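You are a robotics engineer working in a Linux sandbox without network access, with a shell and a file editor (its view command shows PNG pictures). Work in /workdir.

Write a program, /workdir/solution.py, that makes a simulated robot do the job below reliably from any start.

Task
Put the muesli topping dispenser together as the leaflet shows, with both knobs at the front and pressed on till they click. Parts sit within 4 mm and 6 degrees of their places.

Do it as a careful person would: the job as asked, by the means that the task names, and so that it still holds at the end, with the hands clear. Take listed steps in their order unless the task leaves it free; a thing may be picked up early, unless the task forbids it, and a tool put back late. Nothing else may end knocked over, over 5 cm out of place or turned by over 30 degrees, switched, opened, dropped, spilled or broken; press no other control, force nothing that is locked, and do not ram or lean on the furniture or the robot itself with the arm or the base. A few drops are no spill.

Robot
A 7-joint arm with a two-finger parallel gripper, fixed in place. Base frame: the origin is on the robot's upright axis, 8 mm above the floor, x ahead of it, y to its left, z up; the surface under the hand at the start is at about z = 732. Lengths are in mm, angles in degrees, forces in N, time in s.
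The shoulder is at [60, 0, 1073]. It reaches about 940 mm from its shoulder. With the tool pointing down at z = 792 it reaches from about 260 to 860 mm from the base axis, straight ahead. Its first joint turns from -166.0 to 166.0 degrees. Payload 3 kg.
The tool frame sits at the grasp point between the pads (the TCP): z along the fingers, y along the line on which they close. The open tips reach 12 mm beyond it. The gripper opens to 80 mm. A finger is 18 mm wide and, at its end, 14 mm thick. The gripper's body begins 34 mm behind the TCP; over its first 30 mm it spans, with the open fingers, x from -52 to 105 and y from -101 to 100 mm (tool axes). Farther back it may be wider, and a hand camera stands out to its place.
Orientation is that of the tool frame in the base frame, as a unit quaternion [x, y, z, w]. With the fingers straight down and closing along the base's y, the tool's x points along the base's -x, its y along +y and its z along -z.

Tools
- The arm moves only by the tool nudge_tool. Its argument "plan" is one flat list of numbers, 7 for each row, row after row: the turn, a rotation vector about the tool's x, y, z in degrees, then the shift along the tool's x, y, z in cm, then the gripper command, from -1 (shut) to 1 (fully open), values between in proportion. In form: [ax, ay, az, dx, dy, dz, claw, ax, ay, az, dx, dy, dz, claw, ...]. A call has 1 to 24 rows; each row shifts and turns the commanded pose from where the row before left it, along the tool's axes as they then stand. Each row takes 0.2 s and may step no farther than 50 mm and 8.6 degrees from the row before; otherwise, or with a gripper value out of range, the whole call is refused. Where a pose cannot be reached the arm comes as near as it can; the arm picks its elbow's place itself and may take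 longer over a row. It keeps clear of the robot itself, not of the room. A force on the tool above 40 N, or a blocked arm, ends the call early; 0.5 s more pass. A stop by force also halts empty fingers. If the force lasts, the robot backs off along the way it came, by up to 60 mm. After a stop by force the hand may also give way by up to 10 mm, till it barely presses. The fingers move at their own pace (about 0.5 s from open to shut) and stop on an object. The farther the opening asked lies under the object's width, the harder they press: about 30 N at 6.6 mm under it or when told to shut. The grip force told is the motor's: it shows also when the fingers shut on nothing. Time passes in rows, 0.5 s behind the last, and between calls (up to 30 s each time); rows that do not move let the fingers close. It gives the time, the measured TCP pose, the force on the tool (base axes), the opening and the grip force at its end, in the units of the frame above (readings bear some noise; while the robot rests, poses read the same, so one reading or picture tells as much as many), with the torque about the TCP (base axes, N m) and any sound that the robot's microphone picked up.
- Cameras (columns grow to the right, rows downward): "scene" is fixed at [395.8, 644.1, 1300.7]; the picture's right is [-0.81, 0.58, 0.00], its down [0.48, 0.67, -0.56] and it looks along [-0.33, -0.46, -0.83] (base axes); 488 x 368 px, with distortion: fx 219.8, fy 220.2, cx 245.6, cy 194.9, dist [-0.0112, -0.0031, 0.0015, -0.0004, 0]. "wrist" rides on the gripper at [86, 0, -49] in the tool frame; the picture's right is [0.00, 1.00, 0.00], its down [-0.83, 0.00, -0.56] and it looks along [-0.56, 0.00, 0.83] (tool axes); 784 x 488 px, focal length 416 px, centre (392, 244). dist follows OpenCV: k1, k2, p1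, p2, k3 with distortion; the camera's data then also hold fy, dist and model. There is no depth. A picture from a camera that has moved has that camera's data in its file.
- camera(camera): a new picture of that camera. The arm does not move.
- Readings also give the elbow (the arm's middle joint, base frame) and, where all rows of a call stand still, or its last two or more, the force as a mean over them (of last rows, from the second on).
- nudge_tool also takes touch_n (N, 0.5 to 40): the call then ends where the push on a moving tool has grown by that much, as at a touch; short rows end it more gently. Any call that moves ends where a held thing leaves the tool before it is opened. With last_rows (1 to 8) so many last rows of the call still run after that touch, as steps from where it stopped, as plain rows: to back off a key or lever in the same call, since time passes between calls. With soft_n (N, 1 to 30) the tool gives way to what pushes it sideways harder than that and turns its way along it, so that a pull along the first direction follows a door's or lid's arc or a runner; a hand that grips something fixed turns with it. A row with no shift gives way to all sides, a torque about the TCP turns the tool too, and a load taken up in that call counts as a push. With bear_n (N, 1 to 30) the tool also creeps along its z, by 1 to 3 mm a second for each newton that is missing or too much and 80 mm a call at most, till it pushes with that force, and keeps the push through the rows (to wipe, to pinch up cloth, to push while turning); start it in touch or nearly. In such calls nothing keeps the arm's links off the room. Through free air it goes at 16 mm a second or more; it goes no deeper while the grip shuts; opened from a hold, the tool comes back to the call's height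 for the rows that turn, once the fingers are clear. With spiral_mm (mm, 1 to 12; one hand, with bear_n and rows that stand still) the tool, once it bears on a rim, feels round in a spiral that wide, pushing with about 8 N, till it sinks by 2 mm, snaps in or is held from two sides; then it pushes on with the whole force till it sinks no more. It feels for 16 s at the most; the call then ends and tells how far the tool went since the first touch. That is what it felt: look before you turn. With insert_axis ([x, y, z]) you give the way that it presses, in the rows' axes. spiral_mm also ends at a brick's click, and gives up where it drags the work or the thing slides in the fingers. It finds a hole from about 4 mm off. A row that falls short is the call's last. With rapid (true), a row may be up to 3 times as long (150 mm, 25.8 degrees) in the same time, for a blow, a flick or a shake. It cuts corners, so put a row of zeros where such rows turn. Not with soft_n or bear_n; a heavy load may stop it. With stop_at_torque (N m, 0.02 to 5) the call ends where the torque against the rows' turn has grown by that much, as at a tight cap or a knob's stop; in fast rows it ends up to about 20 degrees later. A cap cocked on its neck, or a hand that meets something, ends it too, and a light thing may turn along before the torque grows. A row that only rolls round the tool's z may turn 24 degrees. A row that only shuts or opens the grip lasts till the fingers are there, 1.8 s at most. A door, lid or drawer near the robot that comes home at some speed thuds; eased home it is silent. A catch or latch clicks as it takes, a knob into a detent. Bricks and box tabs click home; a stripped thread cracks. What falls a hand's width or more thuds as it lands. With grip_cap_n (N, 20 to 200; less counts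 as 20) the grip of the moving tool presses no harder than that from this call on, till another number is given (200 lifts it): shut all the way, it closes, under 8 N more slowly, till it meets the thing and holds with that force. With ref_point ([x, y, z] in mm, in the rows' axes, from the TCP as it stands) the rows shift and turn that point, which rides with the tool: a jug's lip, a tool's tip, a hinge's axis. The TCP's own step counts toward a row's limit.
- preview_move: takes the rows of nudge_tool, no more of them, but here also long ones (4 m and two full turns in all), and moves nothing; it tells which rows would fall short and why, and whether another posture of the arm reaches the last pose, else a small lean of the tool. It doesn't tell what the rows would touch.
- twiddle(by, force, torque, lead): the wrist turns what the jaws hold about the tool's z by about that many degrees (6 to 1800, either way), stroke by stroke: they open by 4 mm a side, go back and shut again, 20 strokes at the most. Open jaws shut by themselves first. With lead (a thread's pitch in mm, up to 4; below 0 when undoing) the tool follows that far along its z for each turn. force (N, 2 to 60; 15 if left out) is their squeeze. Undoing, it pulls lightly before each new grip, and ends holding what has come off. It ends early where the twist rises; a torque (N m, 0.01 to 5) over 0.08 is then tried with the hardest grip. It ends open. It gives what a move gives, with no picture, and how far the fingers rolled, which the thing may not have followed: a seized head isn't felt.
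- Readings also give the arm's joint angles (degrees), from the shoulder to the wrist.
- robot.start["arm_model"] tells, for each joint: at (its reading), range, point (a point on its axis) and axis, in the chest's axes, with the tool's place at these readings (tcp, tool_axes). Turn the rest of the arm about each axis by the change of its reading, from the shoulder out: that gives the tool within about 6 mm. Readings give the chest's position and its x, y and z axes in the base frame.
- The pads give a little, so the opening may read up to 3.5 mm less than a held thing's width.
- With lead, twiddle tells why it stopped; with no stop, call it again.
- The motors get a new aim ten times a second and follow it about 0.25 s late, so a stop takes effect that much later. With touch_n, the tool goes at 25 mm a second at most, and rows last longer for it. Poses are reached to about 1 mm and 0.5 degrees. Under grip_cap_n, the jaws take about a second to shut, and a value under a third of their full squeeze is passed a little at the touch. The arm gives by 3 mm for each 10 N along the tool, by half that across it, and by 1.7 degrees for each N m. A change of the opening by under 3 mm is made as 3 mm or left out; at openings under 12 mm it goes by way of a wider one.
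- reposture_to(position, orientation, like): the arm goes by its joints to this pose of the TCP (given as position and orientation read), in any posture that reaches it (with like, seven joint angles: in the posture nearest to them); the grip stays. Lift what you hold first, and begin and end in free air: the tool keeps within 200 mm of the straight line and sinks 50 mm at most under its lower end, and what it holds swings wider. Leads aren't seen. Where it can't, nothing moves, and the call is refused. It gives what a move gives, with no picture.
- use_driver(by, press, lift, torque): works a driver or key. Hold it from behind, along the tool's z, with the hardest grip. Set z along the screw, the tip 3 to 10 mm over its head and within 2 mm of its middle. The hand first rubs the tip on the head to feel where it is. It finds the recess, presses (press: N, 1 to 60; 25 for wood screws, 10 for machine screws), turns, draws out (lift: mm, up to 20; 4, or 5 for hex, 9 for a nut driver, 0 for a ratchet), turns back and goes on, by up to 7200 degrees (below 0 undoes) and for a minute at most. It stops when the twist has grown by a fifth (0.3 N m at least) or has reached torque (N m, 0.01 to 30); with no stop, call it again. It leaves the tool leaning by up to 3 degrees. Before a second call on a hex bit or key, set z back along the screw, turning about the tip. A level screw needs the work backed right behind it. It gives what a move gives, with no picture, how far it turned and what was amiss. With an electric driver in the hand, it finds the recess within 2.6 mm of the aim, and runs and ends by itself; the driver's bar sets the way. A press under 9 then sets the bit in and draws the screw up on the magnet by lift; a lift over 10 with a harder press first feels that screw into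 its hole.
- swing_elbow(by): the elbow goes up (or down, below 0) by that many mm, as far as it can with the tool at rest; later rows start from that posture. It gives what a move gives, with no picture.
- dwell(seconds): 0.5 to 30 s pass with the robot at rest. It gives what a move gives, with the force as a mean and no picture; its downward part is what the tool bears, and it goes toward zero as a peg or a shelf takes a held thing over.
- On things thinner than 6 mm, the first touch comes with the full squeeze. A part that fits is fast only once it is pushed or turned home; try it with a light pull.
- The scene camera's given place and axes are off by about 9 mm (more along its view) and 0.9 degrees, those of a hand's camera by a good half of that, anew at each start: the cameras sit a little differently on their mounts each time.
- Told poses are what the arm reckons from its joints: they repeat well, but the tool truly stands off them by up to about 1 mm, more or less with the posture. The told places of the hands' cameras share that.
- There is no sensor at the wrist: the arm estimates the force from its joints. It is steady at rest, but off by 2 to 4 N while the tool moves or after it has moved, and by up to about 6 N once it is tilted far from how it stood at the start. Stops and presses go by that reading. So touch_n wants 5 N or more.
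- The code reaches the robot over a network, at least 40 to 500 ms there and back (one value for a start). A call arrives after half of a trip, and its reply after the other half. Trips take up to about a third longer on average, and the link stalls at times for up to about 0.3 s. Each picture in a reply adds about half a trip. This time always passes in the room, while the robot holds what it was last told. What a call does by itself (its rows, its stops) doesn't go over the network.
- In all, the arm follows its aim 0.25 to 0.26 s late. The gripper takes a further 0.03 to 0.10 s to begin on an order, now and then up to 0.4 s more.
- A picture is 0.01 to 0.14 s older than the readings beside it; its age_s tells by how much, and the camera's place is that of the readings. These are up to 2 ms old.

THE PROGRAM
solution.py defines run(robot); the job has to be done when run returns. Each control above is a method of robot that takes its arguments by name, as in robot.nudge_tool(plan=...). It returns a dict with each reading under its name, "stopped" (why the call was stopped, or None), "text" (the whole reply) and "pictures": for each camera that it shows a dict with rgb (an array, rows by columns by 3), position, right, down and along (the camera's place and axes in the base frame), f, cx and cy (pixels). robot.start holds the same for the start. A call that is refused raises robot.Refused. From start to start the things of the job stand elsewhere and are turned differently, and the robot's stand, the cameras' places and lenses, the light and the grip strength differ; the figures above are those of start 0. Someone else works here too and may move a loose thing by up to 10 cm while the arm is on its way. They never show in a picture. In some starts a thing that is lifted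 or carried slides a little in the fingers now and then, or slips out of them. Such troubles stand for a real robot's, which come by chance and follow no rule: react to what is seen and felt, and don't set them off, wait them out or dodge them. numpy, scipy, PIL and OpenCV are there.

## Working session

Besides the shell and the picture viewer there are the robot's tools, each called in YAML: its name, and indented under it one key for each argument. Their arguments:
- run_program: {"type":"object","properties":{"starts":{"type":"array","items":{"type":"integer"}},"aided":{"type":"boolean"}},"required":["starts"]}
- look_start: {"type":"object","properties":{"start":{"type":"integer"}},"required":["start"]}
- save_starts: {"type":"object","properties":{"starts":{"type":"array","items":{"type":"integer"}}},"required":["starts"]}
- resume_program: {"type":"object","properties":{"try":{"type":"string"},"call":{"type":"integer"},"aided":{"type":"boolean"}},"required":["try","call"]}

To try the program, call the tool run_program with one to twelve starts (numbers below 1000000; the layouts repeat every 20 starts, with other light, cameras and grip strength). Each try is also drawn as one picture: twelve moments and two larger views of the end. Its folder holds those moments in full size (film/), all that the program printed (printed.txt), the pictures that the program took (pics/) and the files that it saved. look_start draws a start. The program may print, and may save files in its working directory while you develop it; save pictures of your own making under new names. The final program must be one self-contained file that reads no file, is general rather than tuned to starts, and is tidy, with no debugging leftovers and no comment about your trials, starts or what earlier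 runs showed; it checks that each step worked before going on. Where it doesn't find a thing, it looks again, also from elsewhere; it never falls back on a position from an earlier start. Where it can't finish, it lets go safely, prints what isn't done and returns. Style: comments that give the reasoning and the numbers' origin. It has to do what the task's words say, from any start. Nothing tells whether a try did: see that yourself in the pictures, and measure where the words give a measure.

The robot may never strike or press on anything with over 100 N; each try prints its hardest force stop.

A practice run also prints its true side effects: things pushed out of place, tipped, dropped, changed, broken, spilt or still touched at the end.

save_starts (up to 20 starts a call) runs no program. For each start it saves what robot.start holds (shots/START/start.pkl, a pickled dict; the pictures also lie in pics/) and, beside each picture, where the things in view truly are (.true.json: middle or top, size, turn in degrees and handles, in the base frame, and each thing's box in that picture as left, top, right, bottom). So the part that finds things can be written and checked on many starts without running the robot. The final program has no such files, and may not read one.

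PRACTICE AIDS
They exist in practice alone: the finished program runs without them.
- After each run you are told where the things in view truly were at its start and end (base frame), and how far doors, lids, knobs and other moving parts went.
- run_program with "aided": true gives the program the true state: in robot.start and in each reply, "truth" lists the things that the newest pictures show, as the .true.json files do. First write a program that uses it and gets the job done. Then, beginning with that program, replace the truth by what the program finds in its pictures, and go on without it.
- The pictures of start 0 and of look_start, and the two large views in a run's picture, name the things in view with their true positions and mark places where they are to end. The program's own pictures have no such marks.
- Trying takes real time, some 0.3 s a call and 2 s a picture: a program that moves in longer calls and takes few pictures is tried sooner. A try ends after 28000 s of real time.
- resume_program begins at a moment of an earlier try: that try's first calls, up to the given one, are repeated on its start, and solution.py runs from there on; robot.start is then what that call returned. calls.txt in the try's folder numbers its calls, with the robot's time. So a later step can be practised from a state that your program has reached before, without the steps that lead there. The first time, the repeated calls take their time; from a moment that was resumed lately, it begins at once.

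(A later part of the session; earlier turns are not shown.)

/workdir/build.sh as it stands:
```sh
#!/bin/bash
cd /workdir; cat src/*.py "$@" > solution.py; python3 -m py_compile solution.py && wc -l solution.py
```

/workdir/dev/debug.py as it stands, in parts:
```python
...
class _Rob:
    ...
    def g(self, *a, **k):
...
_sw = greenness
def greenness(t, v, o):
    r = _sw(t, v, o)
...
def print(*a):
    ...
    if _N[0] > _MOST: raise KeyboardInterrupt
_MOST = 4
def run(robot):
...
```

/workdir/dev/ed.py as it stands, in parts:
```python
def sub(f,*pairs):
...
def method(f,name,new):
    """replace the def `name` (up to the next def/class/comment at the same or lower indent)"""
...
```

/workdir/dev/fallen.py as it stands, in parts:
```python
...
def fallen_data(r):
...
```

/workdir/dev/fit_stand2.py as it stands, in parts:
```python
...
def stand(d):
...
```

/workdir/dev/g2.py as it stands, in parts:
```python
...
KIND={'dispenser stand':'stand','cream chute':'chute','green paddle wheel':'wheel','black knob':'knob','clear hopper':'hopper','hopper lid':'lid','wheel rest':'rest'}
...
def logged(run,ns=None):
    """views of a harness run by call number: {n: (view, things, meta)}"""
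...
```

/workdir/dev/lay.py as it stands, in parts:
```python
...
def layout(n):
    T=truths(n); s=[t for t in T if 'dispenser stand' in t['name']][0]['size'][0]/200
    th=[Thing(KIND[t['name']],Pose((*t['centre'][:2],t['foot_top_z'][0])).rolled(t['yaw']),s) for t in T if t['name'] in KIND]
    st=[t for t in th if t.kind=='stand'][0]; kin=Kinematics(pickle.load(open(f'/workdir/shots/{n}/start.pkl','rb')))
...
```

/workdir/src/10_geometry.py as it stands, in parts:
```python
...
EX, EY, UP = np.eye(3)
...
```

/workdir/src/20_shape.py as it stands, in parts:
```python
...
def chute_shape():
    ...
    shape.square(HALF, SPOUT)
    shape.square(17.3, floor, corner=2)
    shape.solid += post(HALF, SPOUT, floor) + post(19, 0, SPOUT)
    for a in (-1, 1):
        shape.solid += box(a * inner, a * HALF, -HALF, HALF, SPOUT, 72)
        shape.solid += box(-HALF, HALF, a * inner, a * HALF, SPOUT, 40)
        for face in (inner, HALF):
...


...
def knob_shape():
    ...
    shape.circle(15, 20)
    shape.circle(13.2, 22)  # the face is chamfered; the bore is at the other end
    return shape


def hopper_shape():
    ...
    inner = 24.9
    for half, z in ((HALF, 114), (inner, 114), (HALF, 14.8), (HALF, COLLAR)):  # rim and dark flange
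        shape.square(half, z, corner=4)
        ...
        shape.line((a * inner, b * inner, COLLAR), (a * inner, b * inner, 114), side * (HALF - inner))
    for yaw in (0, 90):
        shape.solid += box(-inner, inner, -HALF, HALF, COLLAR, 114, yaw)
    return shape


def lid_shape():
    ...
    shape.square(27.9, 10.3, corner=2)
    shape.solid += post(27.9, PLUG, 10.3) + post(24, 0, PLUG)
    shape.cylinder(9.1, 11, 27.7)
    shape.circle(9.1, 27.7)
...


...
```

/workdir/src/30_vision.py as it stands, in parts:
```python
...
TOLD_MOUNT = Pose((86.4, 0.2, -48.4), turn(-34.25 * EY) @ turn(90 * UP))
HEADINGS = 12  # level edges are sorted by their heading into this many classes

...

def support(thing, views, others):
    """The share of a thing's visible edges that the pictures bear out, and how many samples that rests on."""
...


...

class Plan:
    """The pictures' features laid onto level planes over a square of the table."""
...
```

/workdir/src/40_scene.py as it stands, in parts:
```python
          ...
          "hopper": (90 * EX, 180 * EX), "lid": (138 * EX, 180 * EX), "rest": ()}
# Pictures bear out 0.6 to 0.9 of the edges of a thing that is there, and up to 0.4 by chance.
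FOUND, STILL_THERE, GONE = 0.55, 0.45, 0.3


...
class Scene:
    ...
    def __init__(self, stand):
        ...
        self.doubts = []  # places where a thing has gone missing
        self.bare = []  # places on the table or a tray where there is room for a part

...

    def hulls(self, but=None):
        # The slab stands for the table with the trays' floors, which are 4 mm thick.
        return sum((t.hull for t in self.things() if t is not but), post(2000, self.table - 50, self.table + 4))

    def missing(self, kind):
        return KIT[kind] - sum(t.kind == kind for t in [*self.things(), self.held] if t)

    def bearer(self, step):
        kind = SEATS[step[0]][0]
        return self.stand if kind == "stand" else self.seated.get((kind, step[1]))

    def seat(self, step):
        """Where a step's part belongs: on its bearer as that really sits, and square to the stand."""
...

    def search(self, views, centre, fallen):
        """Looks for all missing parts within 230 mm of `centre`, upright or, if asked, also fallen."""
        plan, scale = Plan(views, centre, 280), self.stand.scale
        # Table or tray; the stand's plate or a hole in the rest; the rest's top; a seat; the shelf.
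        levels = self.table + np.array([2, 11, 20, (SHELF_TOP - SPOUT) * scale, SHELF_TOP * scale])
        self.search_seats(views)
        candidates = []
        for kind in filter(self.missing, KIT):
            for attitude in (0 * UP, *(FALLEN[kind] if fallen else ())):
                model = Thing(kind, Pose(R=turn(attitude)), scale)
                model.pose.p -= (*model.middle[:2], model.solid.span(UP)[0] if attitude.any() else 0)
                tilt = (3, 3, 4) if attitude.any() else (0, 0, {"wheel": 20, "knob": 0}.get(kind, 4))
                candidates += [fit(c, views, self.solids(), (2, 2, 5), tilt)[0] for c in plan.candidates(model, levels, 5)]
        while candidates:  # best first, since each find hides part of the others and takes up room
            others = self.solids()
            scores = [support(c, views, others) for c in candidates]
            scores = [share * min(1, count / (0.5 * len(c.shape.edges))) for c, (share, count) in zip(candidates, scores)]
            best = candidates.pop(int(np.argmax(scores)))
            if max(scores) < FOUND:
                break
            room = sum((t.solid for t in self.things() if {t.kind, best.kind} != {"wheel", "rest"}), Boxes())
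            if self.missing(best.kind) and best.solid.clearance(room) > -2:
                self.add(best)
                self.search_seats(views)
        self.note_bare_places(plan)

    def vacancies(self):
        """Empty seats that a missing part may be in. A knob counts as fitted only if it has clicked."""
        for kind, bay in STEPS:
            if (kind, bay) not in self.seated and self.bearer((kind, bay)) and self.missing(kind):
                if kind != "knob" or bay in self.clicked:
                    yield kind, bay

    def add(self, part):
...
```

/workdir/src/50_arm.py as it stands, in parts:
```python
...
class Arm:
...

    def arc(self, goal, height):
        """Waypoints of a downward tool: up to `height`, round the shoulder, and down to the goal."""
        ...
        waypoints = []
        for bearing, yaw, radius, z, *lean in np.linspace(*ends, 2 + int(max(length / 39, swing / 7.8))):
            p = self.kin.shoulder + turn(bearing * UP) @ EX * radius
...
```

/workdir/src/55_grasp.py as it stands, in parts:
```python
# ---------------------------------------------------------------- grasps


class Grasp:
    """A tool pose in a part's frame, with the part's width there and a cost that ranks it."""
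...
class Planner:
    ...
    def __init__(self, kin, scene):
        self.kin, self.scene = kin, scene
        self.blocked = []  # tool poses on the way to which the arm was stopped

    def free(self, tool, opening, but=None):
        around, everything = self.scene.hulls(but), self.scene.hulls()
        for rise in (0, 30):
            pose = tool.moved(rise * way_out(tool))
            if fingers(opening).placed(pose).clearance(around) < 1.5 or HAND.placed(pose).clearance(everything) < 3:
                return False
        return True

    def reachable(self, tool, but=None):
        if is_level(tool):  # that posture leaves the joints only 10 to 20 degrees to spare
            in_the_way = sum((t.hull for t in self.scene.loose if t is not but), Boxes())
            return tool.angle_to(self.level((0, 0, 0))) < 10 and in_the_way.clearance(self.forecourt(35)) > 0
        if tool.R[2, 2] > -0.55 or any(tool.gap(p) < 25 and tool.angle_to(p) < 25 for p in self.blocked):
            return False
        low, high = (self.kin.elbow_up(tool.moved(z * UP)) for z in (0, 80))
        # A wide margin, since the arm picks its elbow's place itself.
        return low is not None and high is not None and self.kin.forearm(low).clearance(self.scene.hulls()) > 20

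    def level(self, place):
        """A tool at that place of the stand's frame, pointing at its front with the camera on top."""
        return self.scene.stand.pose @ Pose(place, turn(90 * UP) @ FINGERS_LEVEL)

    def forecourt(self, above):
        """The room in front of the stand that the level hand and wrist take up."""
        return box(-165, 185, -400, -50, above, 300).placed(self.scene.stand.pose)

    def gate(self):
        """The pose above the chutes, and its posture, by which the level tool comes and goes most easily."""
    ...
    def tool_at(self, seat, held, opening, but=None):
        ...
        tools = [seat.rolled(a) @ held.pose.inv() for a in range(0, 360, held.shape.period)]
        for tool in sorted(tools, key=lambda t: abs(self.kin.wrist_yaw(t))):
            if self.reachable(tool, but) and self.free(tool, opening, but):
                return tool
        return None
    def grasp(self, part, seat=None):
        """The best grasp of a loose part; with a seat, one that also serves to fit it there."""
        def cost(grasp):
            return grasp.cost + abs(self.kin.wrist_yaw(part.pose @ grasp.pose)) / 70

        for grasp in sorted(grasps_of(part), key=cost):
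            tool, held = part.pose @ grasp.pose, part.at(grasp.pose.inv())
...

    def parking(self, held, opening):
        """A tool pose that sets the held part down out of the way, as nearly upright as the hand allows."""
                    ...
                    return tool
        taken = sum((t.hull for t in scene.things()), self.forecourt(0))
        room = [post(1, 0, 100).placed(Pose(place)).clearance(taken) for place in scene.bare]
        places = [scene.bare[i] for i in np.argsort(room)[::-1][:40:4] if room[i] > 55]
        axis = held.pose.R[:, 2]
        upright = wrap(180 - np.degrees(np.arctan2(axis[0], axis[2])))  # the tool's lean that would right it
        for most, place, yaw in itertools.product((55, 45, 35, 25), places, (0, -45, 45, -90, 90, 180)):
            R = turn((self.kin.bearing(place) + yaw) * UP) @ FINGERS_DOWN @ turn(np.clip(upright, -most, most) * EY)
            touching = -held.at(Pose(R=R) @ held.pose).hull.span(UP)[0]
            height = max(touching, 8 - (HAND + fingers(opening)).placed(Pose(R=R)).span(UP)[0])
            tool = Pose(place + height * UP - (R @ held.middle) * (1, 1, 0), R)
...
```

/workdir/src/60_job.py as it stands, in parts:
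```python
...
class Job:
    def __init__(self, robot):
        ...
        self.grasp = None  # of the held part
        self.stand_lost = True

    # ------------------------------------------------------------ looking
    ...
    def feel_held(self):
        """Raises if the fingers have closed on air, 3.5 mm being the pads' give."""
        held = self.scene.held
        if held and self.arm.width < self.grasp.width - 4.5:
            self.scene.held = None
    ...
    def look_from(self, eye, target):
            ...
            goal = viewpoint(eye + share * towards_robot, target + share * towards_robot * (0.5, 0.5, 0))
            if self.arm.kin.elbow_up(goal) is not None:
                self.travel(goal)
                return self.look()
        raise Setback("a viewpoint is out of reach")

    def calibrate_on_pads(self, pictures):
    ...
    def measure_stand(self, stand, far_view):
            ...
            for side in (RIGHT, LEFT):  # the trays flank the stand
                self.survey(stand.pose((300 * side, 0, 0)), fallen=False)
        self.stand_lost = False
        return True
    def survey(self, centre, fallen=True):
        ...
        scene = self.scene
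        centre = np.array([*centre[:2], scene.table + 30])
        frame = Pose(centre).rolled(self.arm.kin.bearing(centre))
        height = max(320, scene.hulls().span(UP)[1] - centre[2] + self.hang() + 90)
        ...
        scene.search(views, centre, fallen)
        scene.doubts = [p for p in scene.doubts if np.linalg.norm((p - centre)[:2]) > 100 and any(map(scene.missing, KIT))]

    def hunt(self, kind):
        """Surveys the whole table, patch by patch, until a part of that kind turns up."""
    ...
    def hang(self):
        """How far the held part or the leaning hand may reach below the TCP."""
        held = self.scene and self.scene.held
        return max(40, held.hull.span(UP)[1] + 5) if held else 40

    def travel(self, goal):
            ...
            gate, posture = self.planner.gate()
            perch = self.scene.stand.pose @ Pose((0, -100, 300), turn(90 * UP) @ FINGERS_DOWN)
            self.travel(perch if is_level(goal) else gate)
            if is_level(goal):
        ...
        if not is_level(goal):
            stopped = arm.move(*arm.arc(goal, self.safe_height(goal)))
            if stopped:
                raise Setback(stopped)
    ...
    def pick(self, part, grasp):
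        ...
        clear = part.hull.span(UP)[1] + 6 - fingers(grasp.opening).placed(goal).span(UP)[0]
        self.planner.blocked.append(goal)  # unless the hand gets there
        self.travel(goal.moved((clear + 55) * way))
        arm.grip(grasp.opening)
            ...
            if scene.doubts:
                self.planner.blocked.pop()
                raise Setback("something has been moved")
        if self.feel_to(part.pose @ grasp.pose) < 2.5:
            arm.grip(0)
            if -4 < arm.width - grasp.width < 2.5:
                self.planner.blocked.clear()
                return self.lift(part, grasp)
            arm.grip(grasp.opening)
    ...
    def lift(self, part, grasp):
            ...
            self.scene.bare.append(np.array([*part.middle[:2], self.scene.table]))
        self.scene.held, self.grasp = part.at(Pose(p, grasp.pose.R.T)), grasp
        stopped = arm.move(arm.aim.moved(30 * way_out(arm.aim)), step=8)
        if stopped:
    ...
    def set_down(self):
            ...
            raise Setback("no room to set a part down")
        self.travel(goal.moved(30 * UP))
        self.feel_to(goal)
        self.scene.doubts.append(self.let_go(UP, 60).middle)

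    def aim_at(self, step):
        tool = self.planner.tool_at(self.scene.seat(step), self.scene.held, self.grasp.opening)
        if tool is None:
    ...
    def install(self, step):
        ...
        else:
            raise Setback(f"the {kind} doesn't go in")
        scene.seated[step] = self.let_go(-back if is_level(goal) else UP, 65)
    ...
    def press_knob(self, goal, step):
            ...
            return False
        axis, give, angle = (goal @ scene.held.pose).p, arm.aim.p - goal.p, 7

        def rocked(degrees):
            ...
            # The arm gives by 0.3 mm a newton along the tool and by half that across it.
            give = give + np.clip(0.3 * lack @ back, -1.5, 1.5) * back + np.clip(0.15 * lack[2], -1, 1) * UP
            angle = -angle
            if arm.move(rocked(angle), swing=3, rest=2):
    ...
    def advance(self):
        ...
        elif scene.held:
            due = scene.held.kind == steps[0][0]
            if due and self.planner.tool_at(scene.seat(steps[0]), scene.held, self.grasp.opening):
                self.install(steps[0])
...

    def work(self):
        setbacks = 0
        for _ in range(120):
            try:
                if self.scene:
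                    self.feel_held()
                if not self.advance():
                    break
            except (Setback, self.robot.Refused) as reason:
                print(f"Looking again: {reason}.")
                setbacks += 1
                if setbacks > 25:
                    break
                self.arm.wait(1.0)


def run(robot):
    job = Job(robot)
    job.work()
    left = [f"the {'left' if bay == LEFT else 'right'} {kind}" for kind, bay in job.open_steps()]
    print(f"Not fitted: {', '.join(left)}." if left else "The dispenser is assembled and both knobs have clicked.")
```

```bash
cd /workdir && python3 - <<'E'
exec(open('dev/ed.py').read())
sub('20','''    shape.square(17.3, floor, corner=2)
    shape.solid += post(HALF, SPOUT, floor) + post(19, 0, SPOUT)
''','''    shape.square(17.3, floor, corner=2)
    for half in (12.7, 16.1):  # the spout tapers to this mouth
        shape.square(half, 0, corner=2)
    shape.solid += post(HALF, SPOUT, floor) + post(19, 8, SPOUT) + post(16, 0, 8)
''','''(HALF, 14.8), (HALF, COLLAR)):  # rim and dark flange''','''(HALF, 14.8), (HALF, COLLAR), (22.2, 0), (19.8, 0)):''',
'''    for yaw in (0, 90):
        shape.solid += box(-inner''','''    shape.solid += post(22.2, 0, COLLAR)
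    for yaw in (0, 90):
        shape.solid += box(-inner''','''    shape.circle(13.2, 22)  # the face is chamfered; the bore is at the other end
''','''    shape.circle(13.2, 22)  # the face is chamfered
    shape.circle(4.7, 0)  # the bore
''','''    shape.solid += post(27.9, PLUG, 10.3) + post(24, 0, PLUG)
''','''    shape.square(22.5, 0, corner=3)
    shape.solid += post(27.9, PLUG, 10.3) + post(22.5, 0, PLUG)
''')
sub('30','''def greenness(''','''def evidence(thing, views, others):
    """The length of edge borne out beyond chance. Of two look-alikes this favours the one that explains more."""
    share, count = support(thing, views, others)
    return (share - CHANCE) * count * thing.shape.spacing


def greenness(''','''class Plan:''','''def tumble(thing, views, others):
    """The best fit among the attitudes near a guess: end for end, on its next side, or leaning on something."""
    body = Pose(thing.shape.hull.centres[0] * thing.scale)
    leans = np.random.default_rng(0).normal(0, 9, (10, 3))
    best = (evidence(thing, views, others), thing)
    for rotvec in (*leans[:5], 180 * EX, 180 * EY, 90 * UP, *leans[5:], 180 * EX, 0 * UP):
        guess = thing.at(best[1].pose @ body @ Pose(R=turn(rotvec)) @ body.inv())
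        for width in (3, 1.5):
            guess = fit(guess, views, others, [width] * 3, [1.5 * width] * 3)[0]
        best = max(best, (evidence(guess, views, others), guess), key=lambda pair: pair[0])
    return best[1]


class Plan:''','''HEADINGS = 12 ''','''# Pictures bear out 0.6 to 0.9 of the edges of a thing that is there, and up to 0.4 by chance.
FOUND, STILL_THERE, CHANCE, GONE = 0.55, 0.45, 0.4, 0.3
HEADINGS = 12 ''')
sub('40','''# Pictures bear out 0.6 to 0.9 of the edges of a thing that is there, and up to 0.4 by chance.
FOUND, STILL_THERE, GONE = 0.55, 0.45, 0.3
''','')
method('40','search','''
    def search(self, views, centre, fallen):
        """Looks for all missing parts within 230 mm of `centre`, upright or, if asked, also fallen."""
        plan = Plan(views, centre, 280)
        self.search_seats(views)
        guesses = [guess for kind in KIT if self.missing(kind) for guess in self.guesses(kind, plan, fallen)]
        while guesses:  # best first, since each find hides part of the others and takes up room
            others = self.solids()
            best = guesses.pop(int(np.argmax([evidence(guess, views, others) for guess in guesses])))
            if self.missing(best.kind) and self.credible(best, views):
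                self.add(best)
                self.search_seats(views)
        self.note_bare_places(plan)

    def guesses(self, kind, plan, fallen):
        views, others, scale = plan.views, self.solids(), self.stand.scale
        # Table or tray; the stand's plate or a hole in the rest; the rest's top; a seat; the shelf.
        levels = self.table + np.array([2, 11, 20, (SHELF_TOP - SPOUT) * scale, SHELF_TOP * scale])
        guesses = []
        for attitude in (0 * UP, *(FALLEN[kind] if fallen else ())):
            model = Thing(kind, Pose(R=turn(attitude)), scale)
            model.pose.p -= (*model.middle[:2], model.solid.span(UP)[0] if attitude.any() else 0)
            tilt = (3, 3, 4) if attitude.any() else (0, 0, {"wheel": 20, "knob": 0}.get(kind, 4))
            guesses += [fit(c, views, others, (2, 2, 5), tilt)[0] for c in plan.candidates(model, levels, 5)]
        guesses.sort(key=lambda guess: -evidence(guess, views, others))
        return guesses[:8] + [tumble(guess, views, others) for guess in guesses[:3] if fallen]

    def credible(self, guess, views):
        share, count = support(guess, views, self.solids())
        room = sum((t.solid for t in self.things() if {t.kind, guess.kind} != {"wheel", "rest"}), Boxes())
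        return (share >= FOUND and count > 0.5 * len(guess.shape.edges) and guess.solid.clearance(room) > -2
                and guess.solid.span(UP)[0] > self.table - 4)
''')
E
cat > dev/t_fall.py <<'E'
exec(open('/workdir/dev/fallen.py').read())
TP=pickle.load(open('dev/fallen.pkl','rb'))
def test(tag,st,known,kind,vs,c,true):
    sc=Scene(st); sc.loose=list(known); t0=time.time(); P=Plan(vs,c,280); G=sc.guesses(kind,P,True); o=sc.solids()
    G=[g for g in G if g.solid.clearance(o)>-2]; G.sort(key=lambda g:-evidence(g,vs,o))
    def d(g): return np.linalg.norm(g.middle-true.middle),angle_between(g.pose.R[:,2],true.pose.R[:,2])
    f=lambda g:'%4.0f %.2f/%d d%.0f a%.0f%s'%(evidence(g,vs,o),*support(g,vs,o),*d(g),'' if sc.credible(g,vs) else ' x') if g else '-'
    body=Pose(true.shape.hull.centres[0]*true.scale); fl=true.at(true.pose@body@Pose(R=turn(180*EX))@body.inv()); fl=fit(fl,vs,o,[2]*3,[2]*3)[0]
    print(tag,kind,'t%.0f'%angle_between(true.pose.R[:,2],UP),'%.0fs'%(time.time()-t0),'true %.0f flip %.0f'%(evidence(true,vs,o),evidence(fl,vs,o)),'| best',f(G[0]),'| far',f(next((g for g in G if d(g)[0]>50),None)))
for r in sys.argv[1:]:
    V,st,T=fallen_data(r)
    th=[Thing(k,Pose(p,R),st.scale) for k,p,R in TP[r]]+[Thing(KIND[t['name']],Pose((*t['centre'][:2],t['foot_top_z'][0])).rolled(t['yaw']),st.scale) for t in T if t['tilt']<10]
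    for t in th:
        if t.pose.R[2,2]>.99 and t.kind not in('knob','lid'): continue
        i=int(np.clip(round(st.pose.inv()(t.middle)[0]/290),-1,1))+1; c=st.pose(((-290,-30,30),(0,-130,30),(290,-30,30))[i])
        vs=V[6*i:6*i+3]; t=t if t.pose.R[2,2]<.99 else th.__setitem__(th.index(t),u:=fit(t,vs,Boxes(),(1,1,1))[0]) or u
        test(r[4:],st,[u for u in th if u is not t],t.kind,vs,c,t)
E
export OMP_NUM_THREADS=1; python3 dev/t_fall.py 022_start2 > /tmp/1 & python3 dev/t_fall.py 022_start8 022_start34; wait; cat /tmp/1
```

```text
start8 chute t180 7s true 906 flip 278 | best  928 0.90/373 d1 a0 | far  -87 0.35/334 d126 a2 x
start8 wheel t90 5s true 414 flip 298 | best  415 0.67/388 d1 a2 | far -
start8 lid t11 4s true 379 flip 121 | best  431 0.81/265 d1 a0 | far   96 0.52/198 d165 a170 x
start8 chute t87 7s true 684 flip 247 | best  708 0.75/401 d1 a0 | far -
start8 lid t12 4s true 398 flip 120 | best  427 0.82/255 d0 a0 | far  162 0.60/201 d347 a164 x
start34 chute t79 7s true 768 flip 420 | best -114 0.32/287 d211 a97 x | far -114 0.32/287 d211 a97 x
start34 wheel t90 6s true 295 flip 230 | best  334 0.61/388 d1 a5 | far -250 0.24/394 d175 a90 x
start34 hopper t90 8s true 753 flip 263 | best  754 0.73/456 d0 a0 | far -
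start34 knob t90 4s true 162 flip 131 | best  167 0.62/303 d0 a0 | far -
start34 lid t0 4s true 451 flip 99 | best  450 0.81/275 d0 a0 | far   74 0.50/188 d140 a173 x
start34 lid t0 4s true 436 flip 127 | best  435 0.83/255 d0 a1 | far  146 0.60/187 d337 a167 x
start34 knob t0 4s true 327 flip 182 | best  338 0.84/310 d0 a1 | far -
start2 chute t180 7s true 855 flip 298 | best  873 0.84/397 d0 a0 | far -
start2 wheel t90 5s true 437 flip 304 | best  399 0.65/402 d1 a1 | far -
start2 hopper t90 8s true 774 flip 217 | best  817 0.74/477 d1 a0 | far -102 0.34/328 d328 a90 x
start2 chute t90 7s true 763 flip 205 | best  775 0.73/464 d0 a0 | far -
start2 lid t17 4s true 307 flip -31 | best  109 0.52/224 d186 a146 x | far  109 0.52/224 d186 a146 x
start2 knob t21 4s true 191 flip 113 | best  197 0.64/324 d0 a0 | far -
start2 lid t0 4s true 379 flip 150 | best  401 0.78/265 d1 a0 | far  -13 0.37/120 d251 a133 x
start2 knob t0 4s true 359 flip 221 | best  376 0.86/325 d0 a1 | far -
```

```bash
cd /workdir && tail -n 11 runs/021_start5/calls.txt | tr '\n' ';'; cat > /tmp/p.py <<'E'
exec(open('/workdir/dev/lay.py').read())
m=json.load(open('runs/021_start5/meta.json')); st=Pose(*m[-1]['things'][0][1:3]); kin=Kinematics(pickle.load(open('shots/5/start.pkl','rb')))
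for x in m[-3:]: T=Pose(x['p'],x['R']); print(x['n'],st.inv()(T.p),kin.elbow_up(T),kin.wrist_yaw(T))
print({json.dumps([t['centre'],t['yaw'],t['size']]) for x in m for t in x['truth'] if 'leaflet' in t['name']})
for r in sorted(glob.glob('runs/02[01]*')):
    m=json.load(open(r+'/meta.json')); st=Pose(*m[-1]['things'][0][1:3]); t=[t for x in m for t in x['truth'] if 'leaflet' in t['name']][0]
    print(r[5:],st.inv()(t['centre']),t['size'],round(wrap(t['yaw']-heading(st.R[:,0]),180)),{(t['name'],*np.round(st.inv()(t['centre'])[:2],-2).astype(int).tolist(),int(t['foot_top_z'][1]-st.p[2])) for x in m for t in x['truth'] if t['name'] not in KIND and 'foot_top_z' in t and 'leaflet' not in t['name'] and t['foot_top_z'][1]-st.p[2]>100 and np.linalg.norm(st.inv()(t['centre']))<800})
E
python3 /tmp/p.py
```

```text
362 523.7 s dwell;363 523.8 s camera;364 525.4 s dwell;365 527.7 s nudge_tool;366 528.5 s nudge_tool;367 529.8 s nudge_tool;368 530.9 s dwell;369 531.6 s nudge_tool;370 532.7 s dwell;371 533.5 s nudge_tool;372 534.5 s dwell;353 [ -5.08 -31.93 285.22] [ 41.25   6.97   0.02 114.81   0.09  75.3    0.26] -0.3281348335166854
358 [121.34 208.17 148.42] [11.79 57.79 20.77 67.57 37.8  61.65 65.22] -96.45942796722443
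363 [133.31 217.27  89.22] [13.95 69.02 19.91 54.47 32.59 64.66 69.21] -97.15522016734133
{'[[710.0, 653.0, 863.0], -56.0, [403.0, 185.0, 255.0]]', '[[688.0, 640.0, 863.0], -63.0, [403.0, 185.0, 255.0]]'}
020_start1 [-24.17 334.03 128.37] [408.0, 187.0, 258.0] 3 set()
020_start2 [ -9.86 321.41 123.23] [391.0, 179.0, 247.0] 0 set()
020_start34 [ 15.48 287.74 131.32] [415.0, 190.0, 262.0] -2 set()
021_start1 [-23.48 334.77 127.99] [408.0, 187.0, 258.0] 3 set()
021_start10 [-70.81 306.97 126.26] [401.0, 184.0, 253.0] -2 set()
021_start3 [ 44.46 366.78 125.69] [399.0, 183.0, 252.0] -1 set()
021_start33 [ 30.37 363.31 124.96] [395.0, 181.0, 249.0] -4 set()
021_start5 [-19.79 354.32 127.42] [403.0, 185.0, 255.0] -22 set()
021_start8 [ 21.6  355.31 126.13] [398.0, 182.0, 251.0] 4 set()
```

```bash
cd /workdir && python3 - <<'E'
exec(open('dev/ed.py').read())
sub('40','''        self.bare = []''','''        self.backdrop = []  # the first views, with all parts masked out
        self.trays = []  # their middles
        self.bare = []''')
method('40','hulls','''
    def hulls(self, but=None):
        return sum((t.hull for t in self.things() if t is not but), Boxes())

    def ground(self, height):
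        """The table, with a layer of that height for the trays: their floors are 4 mm high, their rims 12."""
        return post(2000, self.table - 50, self.table + height)

    def leaflet(self):
        """Room to stay out of behind the stand, where the leaflet is pitched like a tent, 260 mm high."""
        return box(-320, 320, 0, 200, 0, 280).placed(self.anchor @ Pose(190 * EY, turn(-19 * EX)))
''')
method('40','credible','''
    def credible(self, guess, views):
        """Well borne out, not by edges that were there all along, and not inside something else."""
        (share, count), (old_share, old_count) = support(guess, views, self.solids()), support(guess, self.backdrop)
        enough = 0.5 * len(guess.shape.edges)
        if share < FOUND or count < enough or old_count > enough and old_share > 0.75 * share:
            return False
        room = sum((t.solid for t in self.things() if {t.kind, guess.kind} != {"wheel", "rest"}), self.ground(-2))
        return guess.solid.clearance(room) > -2
''')
sub('30','def support(thing, views, others):','def support(thing, views, others=Boxes()):')
sub('55','''        self.blocked = []  # tool poses on the way to which the arm was stopped
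''','''        self.mishaps = []  # tool poses at which something has gone wrong

    def bother(self, tool):
        """A cost for a twisted wrist, and for trying again what has failed."""
        failures = sum(np.linalg.norm((tool.p - p.p)[:2]) < 25 and tool.angle_to(p) < 15 for p in self.mishaps)
        return abs(self.kin.wrist_yaw(tool)) / 70 + 1.5 * failures
''','key=lambda t: abs(self.kin.wrist_yaw(t))','key=self.bother',
'''        def cost(grasp):
            return grasp.cost + abs(self.kin.wrist_yaw(part.pose @ grasp.pose)) / 70

        for grasp in sorted(grasps_of(part), key=cost):''','''        for grasp in sorted(grasps_of(part), key=lambda g: g.cost + self.bother(part.pose @ g.pose)):''',
'''            if self.reachable(tool, but) and self.free(tool, opening, but):
                return tool''','''            rocked = [(tool @ held.pose).rolled(a) @ held.pose.inv() for a in (-ROCK, ROCK) if held.kind == "knob"]
            if all(self.free(pose, opening, but) for pose in (tool, *rocked)) and self.reachable(tool, but):
                return tool''',
'''class Grasp:''','''ROCK = 7  # degrees that a knob is turned to and fro while it is pressed on


class Grasp:''','''# ---------------------------------------------------------------- grasps


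''','''# ---------------------------------------------------------------- grasps

''','box(-165, 185, -400, -50, above, 300)','box(-185, 165, -400, -50, above, 300)')
method('55','free','''
    def free(self, tool, opening, but=None):
        """Whether fingers and hand are clear at this pose and on their way there."""
        scene = self.scene
        for_fingers, for_hand = scene.hulls(but) + scene.ground(2), scene.hulls() + scene.ground(11) + scene.leaflet()
        return all(HAND.placed(pose).clearance(for_hand) > 3 and fingers(opening).placed(pose).clearance(for_fingers) > 1.5
                   for pose in (tool, tool.moved(30 * way_out(tool))))
''')
method('55','reachable','''
    def reachable(self, tool, but=None):
        if is_level(tool):  # only facing the stand, with the camera on top
            in_the_way = sum((t.hull for t in self.scene.loose if t is not but), Boxes())
            if tool.angle_to(self.level((0, 0, 0))) > 22 or in_the_way.clearance(self.forecourt(35)) < 0:
                return False
            posture = self.kin.elbow_out(tool)
            return posture is not None and self.kin.margin(posture) > 5
        if tool.R[2, 2] > -0.55:
            return False
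        low, high = (self.kin.elbow_up(tool.moved(z * UP)) for z in (0, 80))
        # A wide margin, since the arm picks its elbow's place itself.
        return low is not None and high is not None and self.kin.forearm(low).clearance(self.scene.hulls()) > 20
''')
sub('55','''        taken = sum((t.hull for t in scene.things()), self.forecourt(0))
        room = [post(1, 0, 100).placed(Pose(place)).clearance(taken) for place in scene.bare]
        places = [scene.bare[i] for i in np.argsort(room)[::-1][:40:4] if room[i] > 55]
''','',
'(55, 45, 35, 25), places,','(55, 45, 35, 25), self.spare_places(),',
'max(touching, 8 - (HAND + fingers(opening)).placed(Pose(R=R)).span(UP)[0])','max(touching, 15 - HAND.span(R[2])[0], 4 - fingers(opening).span(R[2])[0])',
'''    def parking(self''','''    def spare_places(self):
        """Up to ten bare places, first those with room all round and on a tray."""
        taken, ranked, places = self.scene.hulls() + self.forecourt(0), [], []
        for place in self.scene.bare:
            room = post(1, 0, 100).placed(Pose(place)).clearance(taken)
            off_tray = np.linalg.norm((self.scene.trays - place)[:, :2], axis=1).min() - 130
            if room > 45:
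                ranked.append((max(off_tray, 0) - min(room, 120), *place))
        for _, *place in sorted(ranked):
            if all(np.linalg.norm(other - place) > 30 for other in places):
                places.append(np.array(place))
        return places[:10]

    def parking(self''')
sub('50','''    def arc(self, goal, height):''','''    def arc(self, goal, height, step=39):''','length / 39','length / step')
sub('60','''                self.survey(stand.pose((300 * side, 0, 0)), fallen=False)
''','''                self.survey_tray(stand.pose((300 * side, 0, 0)))
''','''    def hunt(self, kind):''','''    def survey_tray(self, guess):
        scene = self.scene
        for view in self.survey(guess, fallen=False):
            view.blockers += scene.hulls().placed(Pose(), grow=4)
            scene.backdrop.append(view)
        near = [t.middle for t in scene.loose if np.linalg.norm(t.middle - guess) < 200]
        scene.trays.append(np.mean([guess, *near], axis=0))

    def hunt(self, kind):''',
'''any(map(scene.missing, KIT))]
''','''any(map(scene.missing, KIT))]
        return views
''','''            if self.arm.kin.elbow_up(goal) is not None:
''','''            clear = not self.scene or self.planner.free(goal.moved(-self.hang() * UP), 80)
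            if clear and self.arm.kin.elbow_up(goal) is not None:
''','''        centre = np.array([*centre[:2], scene.table + 30])
''','''        centre = np.array([*centre[:2], scene.table + 30])
''','''                self.travel(goal)
                return self.look()''','''                self.travel(goal)
                if self.arm.claw < 0.8 and not self.scene.held:
                    self.arm.grip(80)  # out of the picture's middle
                return self.look()''',
'''            stopped = arm.move(*arm.arc(goal, self.safe_height(goal)))
''','''            step = 25 if self.scene and self.scene.held else 39  # a part that slips out shall not be flung
            stopped = arm.move(*arm.arc(goal, self.safe_height(goal), step), step=step + 1)
''','''        self.planner.blocked.append(goal)  # unless the hand gets there
''','','''                self.planner.blocked.pop()
''','','''        planner.blocked.clear()
        raise''','''        raise''',
'''        if self.feel_to(part.pose @ grasp.pose) < 2.5:
            arm.grip(0)
            if -4 < arm.width - grasp.width < 2.5:
                self.planner.blocked.clear()
''','''        short = self.feel_to(part.pose @ grasp.pose)
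        if short < 5:
            if short > 2:  # a fingertip is on a tray's rim, say; the pads still cover enough
                arm.move(arm.pose.moved(way), rest=2)
            arm.grip(0)
            if -4 < arm.width - grasp.width < 2.5:
''','''        self.travel(goal.moved(30 * UP))
        self.feel_to(goal)
''','''        self.travel(goal.moved(30 * UP))
        self.look()
        if self.scene.doubts:
            raise Setback("something has been moved")
        self.feel_to(goal)
''','goal.p, 7\n','goal.p, ROCK\n',
'''            give = give + np.clip(0.3 * lack @ back, -1.5, 1.5) * back + np.clip(0.15 * lack[2], -1, 1) * UP
''','''            for way in (back, UP):
                give = give + 0.15 * (1 + (goal.R[:, 2] @ way) ** 2) * np.clip(lack @ way, -5.5, 5.5) * way
''','''        self.scene.held, self.grasp = part.at(Pose(p, grasp.pose.R.T)), grasp
''','''        self.scene.held, self.grasp, self.refusals = part.at(Pose(p, grasp.pose.R.T)), grasp, 0
''','''        self.stand_lost = True
''','''        self.refusals = 0  # how often the held part has not gone in
        self.stand_lost = True
''','''            raise Setback(f"the {kind} doesn't go in")''','''            self.refusals += 1
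            scene.doubts.append(goal.p)
            raise Setback(f"the {kind} doesn't go in")''','due = scene.held.kind == steps[0][0]\n','due = scene.held.kind == steps[0][0] and self.refusals < 2\n')
method('60','work','''
    def work(self):
        setbacks = 0
        for _ in range(120):  # a run without mishaps takes 22 turns
            try:
                self.feel_held()
                if setbacks > 25 or not self.advance():
                    break
            except (Setback, self.robot.Refused) as reason:
                print(f"Looking again: {reason}.")
                setbacks += 1
                self.arm.wait(1.0)
                if self.planner:
                    self.planner.mishaps.append(self.arm.pose)

    def withdraw(self):
        """Sets down what the hand still holds, and lifts the hand clear of everything."""
        for _ in range(3):
            try:
                self.scene.doubts.clear()
                if self.scene.held:
                    self.set_down()
                return self.travel(self.planner.perch().moved(60 * UP))
            except (Setback, self.robot.Refused) as reason:
                print(f"While withdrawing: {reason}.")
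''')
sub('60','''        held = self.scene.held
        if held and self.arm.width''','''        held = self.scene and self.scene.held
        if held and self.arm.width''','''            perch = self.scene.stand.pose @ Pose((0, -100, 300), turn(90 * UP) @ FINGERS_DOWN)
''','''            perch = self.planner.perch()
''','''    left = [f"the''','''    if job.scene and job.open_steps():
        job.withdraw()
    left = [f"the''')
sub('55','''    def gate(self):''','''    def perch(self):
        """A downward pose high over the stand's front."""
        return self.scene.stand.pose @ Pose((0, -100, 300), turn(90 * UP) @ FINGERS_DOWN)

    def gate(self):''')
sub('dev/debug.py','_MOST = 4','_MOST = 6')
E
./build.sh dev/debug.py
cat > dev/t_park.py <<'E'
exec(open('/workdir/dev/lay.py').read())
for r in sys.argv[1:]:
    m=json.load(open(f'runs/{r}/meta.json')); i=[k for k,x in enumerate(m) if 'things' in x][0]; L=list(logged(r,[x['n'] for x in m[i:i+6]]).values())
    kin=Kinematics(pickle.load(open(f'shots/{int(r[9:])%20}/start.pkl','rb'))); st=L[0][1][0]; sc=Scene(st); P=Planner(kin,sc); t0=time.time(); I=st.pose.inv()
    for k,side in enumerate((1,-1)):
        g=st.pose((300*side,0,0)); sc.search([v for v,_,_ in L[3*k:3*k+3]],g+30*UP,False); sc.trays.append(np.mean([g,*[t.middle for t in sc.loose if np.linalg.norm(t.middle-g)<200]],0))
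    line='%s %d bare %d %.0fs'%(r,len(sc.loose),len(sc.bare),time.time()-t0); t0=time.time()
    for step in STEPS:
        for it in range(5):
            parts=sorted((t for t in sc.loose if t.kind==step[0]),key=lambda t:t.pose.p[2]+.02*np.linalg.norm(t.middle-kin.shoulder)); seat=sc.seat(step)
            for part in parts:
                g=P.grasp(part,seat)
                if g: break
            if not g:
                part,g=next((p,P.grasp(p)) for p in P.blockers(parts,seat) if P.grasp(p)); sc.forget(part); sc.bare.append(np.array([*part.middle[:2],sc.table]))
                T=P.parking(part.at(g.pose.inv()),g.opening); part=part.at(T@g.pose.inv()); part.pose.p[2]+=4; sc.loose.append(part); line+=' park(%s %.0f %.0f)'%(part.kind,*I(part.middle)[:2]); continue
            line+=' %s%.1f'%(step[0][0],g.cost); sc.forget(part); sc.bare.append(np.array([*part.middle[:2],sc.table])); sc.seated[step]=part.at(seat); break
    print(line,'%.0fs'%(time.time()-t0),'gate',kin.margin(P.gate()[1]).round())
E
export OMP_NUM_THREADS=1; python3 dev/t_park.py 018_start4 021_start10 021_start8 > /tmp/1 & python3 dev/t_park.py 021_start33 021_start1 018_start0; wait; cat /tmp/1
```

```text
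1743 solution.py
021_start33 11 bare 25 7s c1.7 park(hopper -349 -135) c2.0 w0.0 w0.0 k0.7 k0.0 h0.0 h0.0 l1.3 l0.0 2s gate 9.0
021_start1 11 bare 11 7s c1.0 c1.3 w0.0 w0.0 k0.0 k0.0 h0.0 h0.0 l1.3 l0.0 0s gate 16.0
018_start0 11 bare 12 7s c0.0 c1.3 w0.0 w0.0 k0.0 k0.0 h0.0 h0.0 l0.7 l0.0 0s gate 18.0Traceback (most recent call last):
  File "/workdir/dev/t_park.py", line 10, in <module>
    parts=sorted((t for t in sc.loose if t.kind==step[0]),key=lambda t:t.pose.p[2]+.02*np.linalg.norm(t.middle-kin.shoulder)); seat=sc.seat(step)
                                                                                                                                    ~~~~~~~^^^^^^
  File "/workdir/src/40_scene.py", line 81, in seat
    return Pose(self.bearer(step).point(bay * x, y, z), R @ turn(90 * EX) if kind in ("wheel", "knob") else R)
                ^^^^^^^^^^^^^^^^^^^^^^^
AttributeError: 'NoneType' object has no attribute 'point'
```

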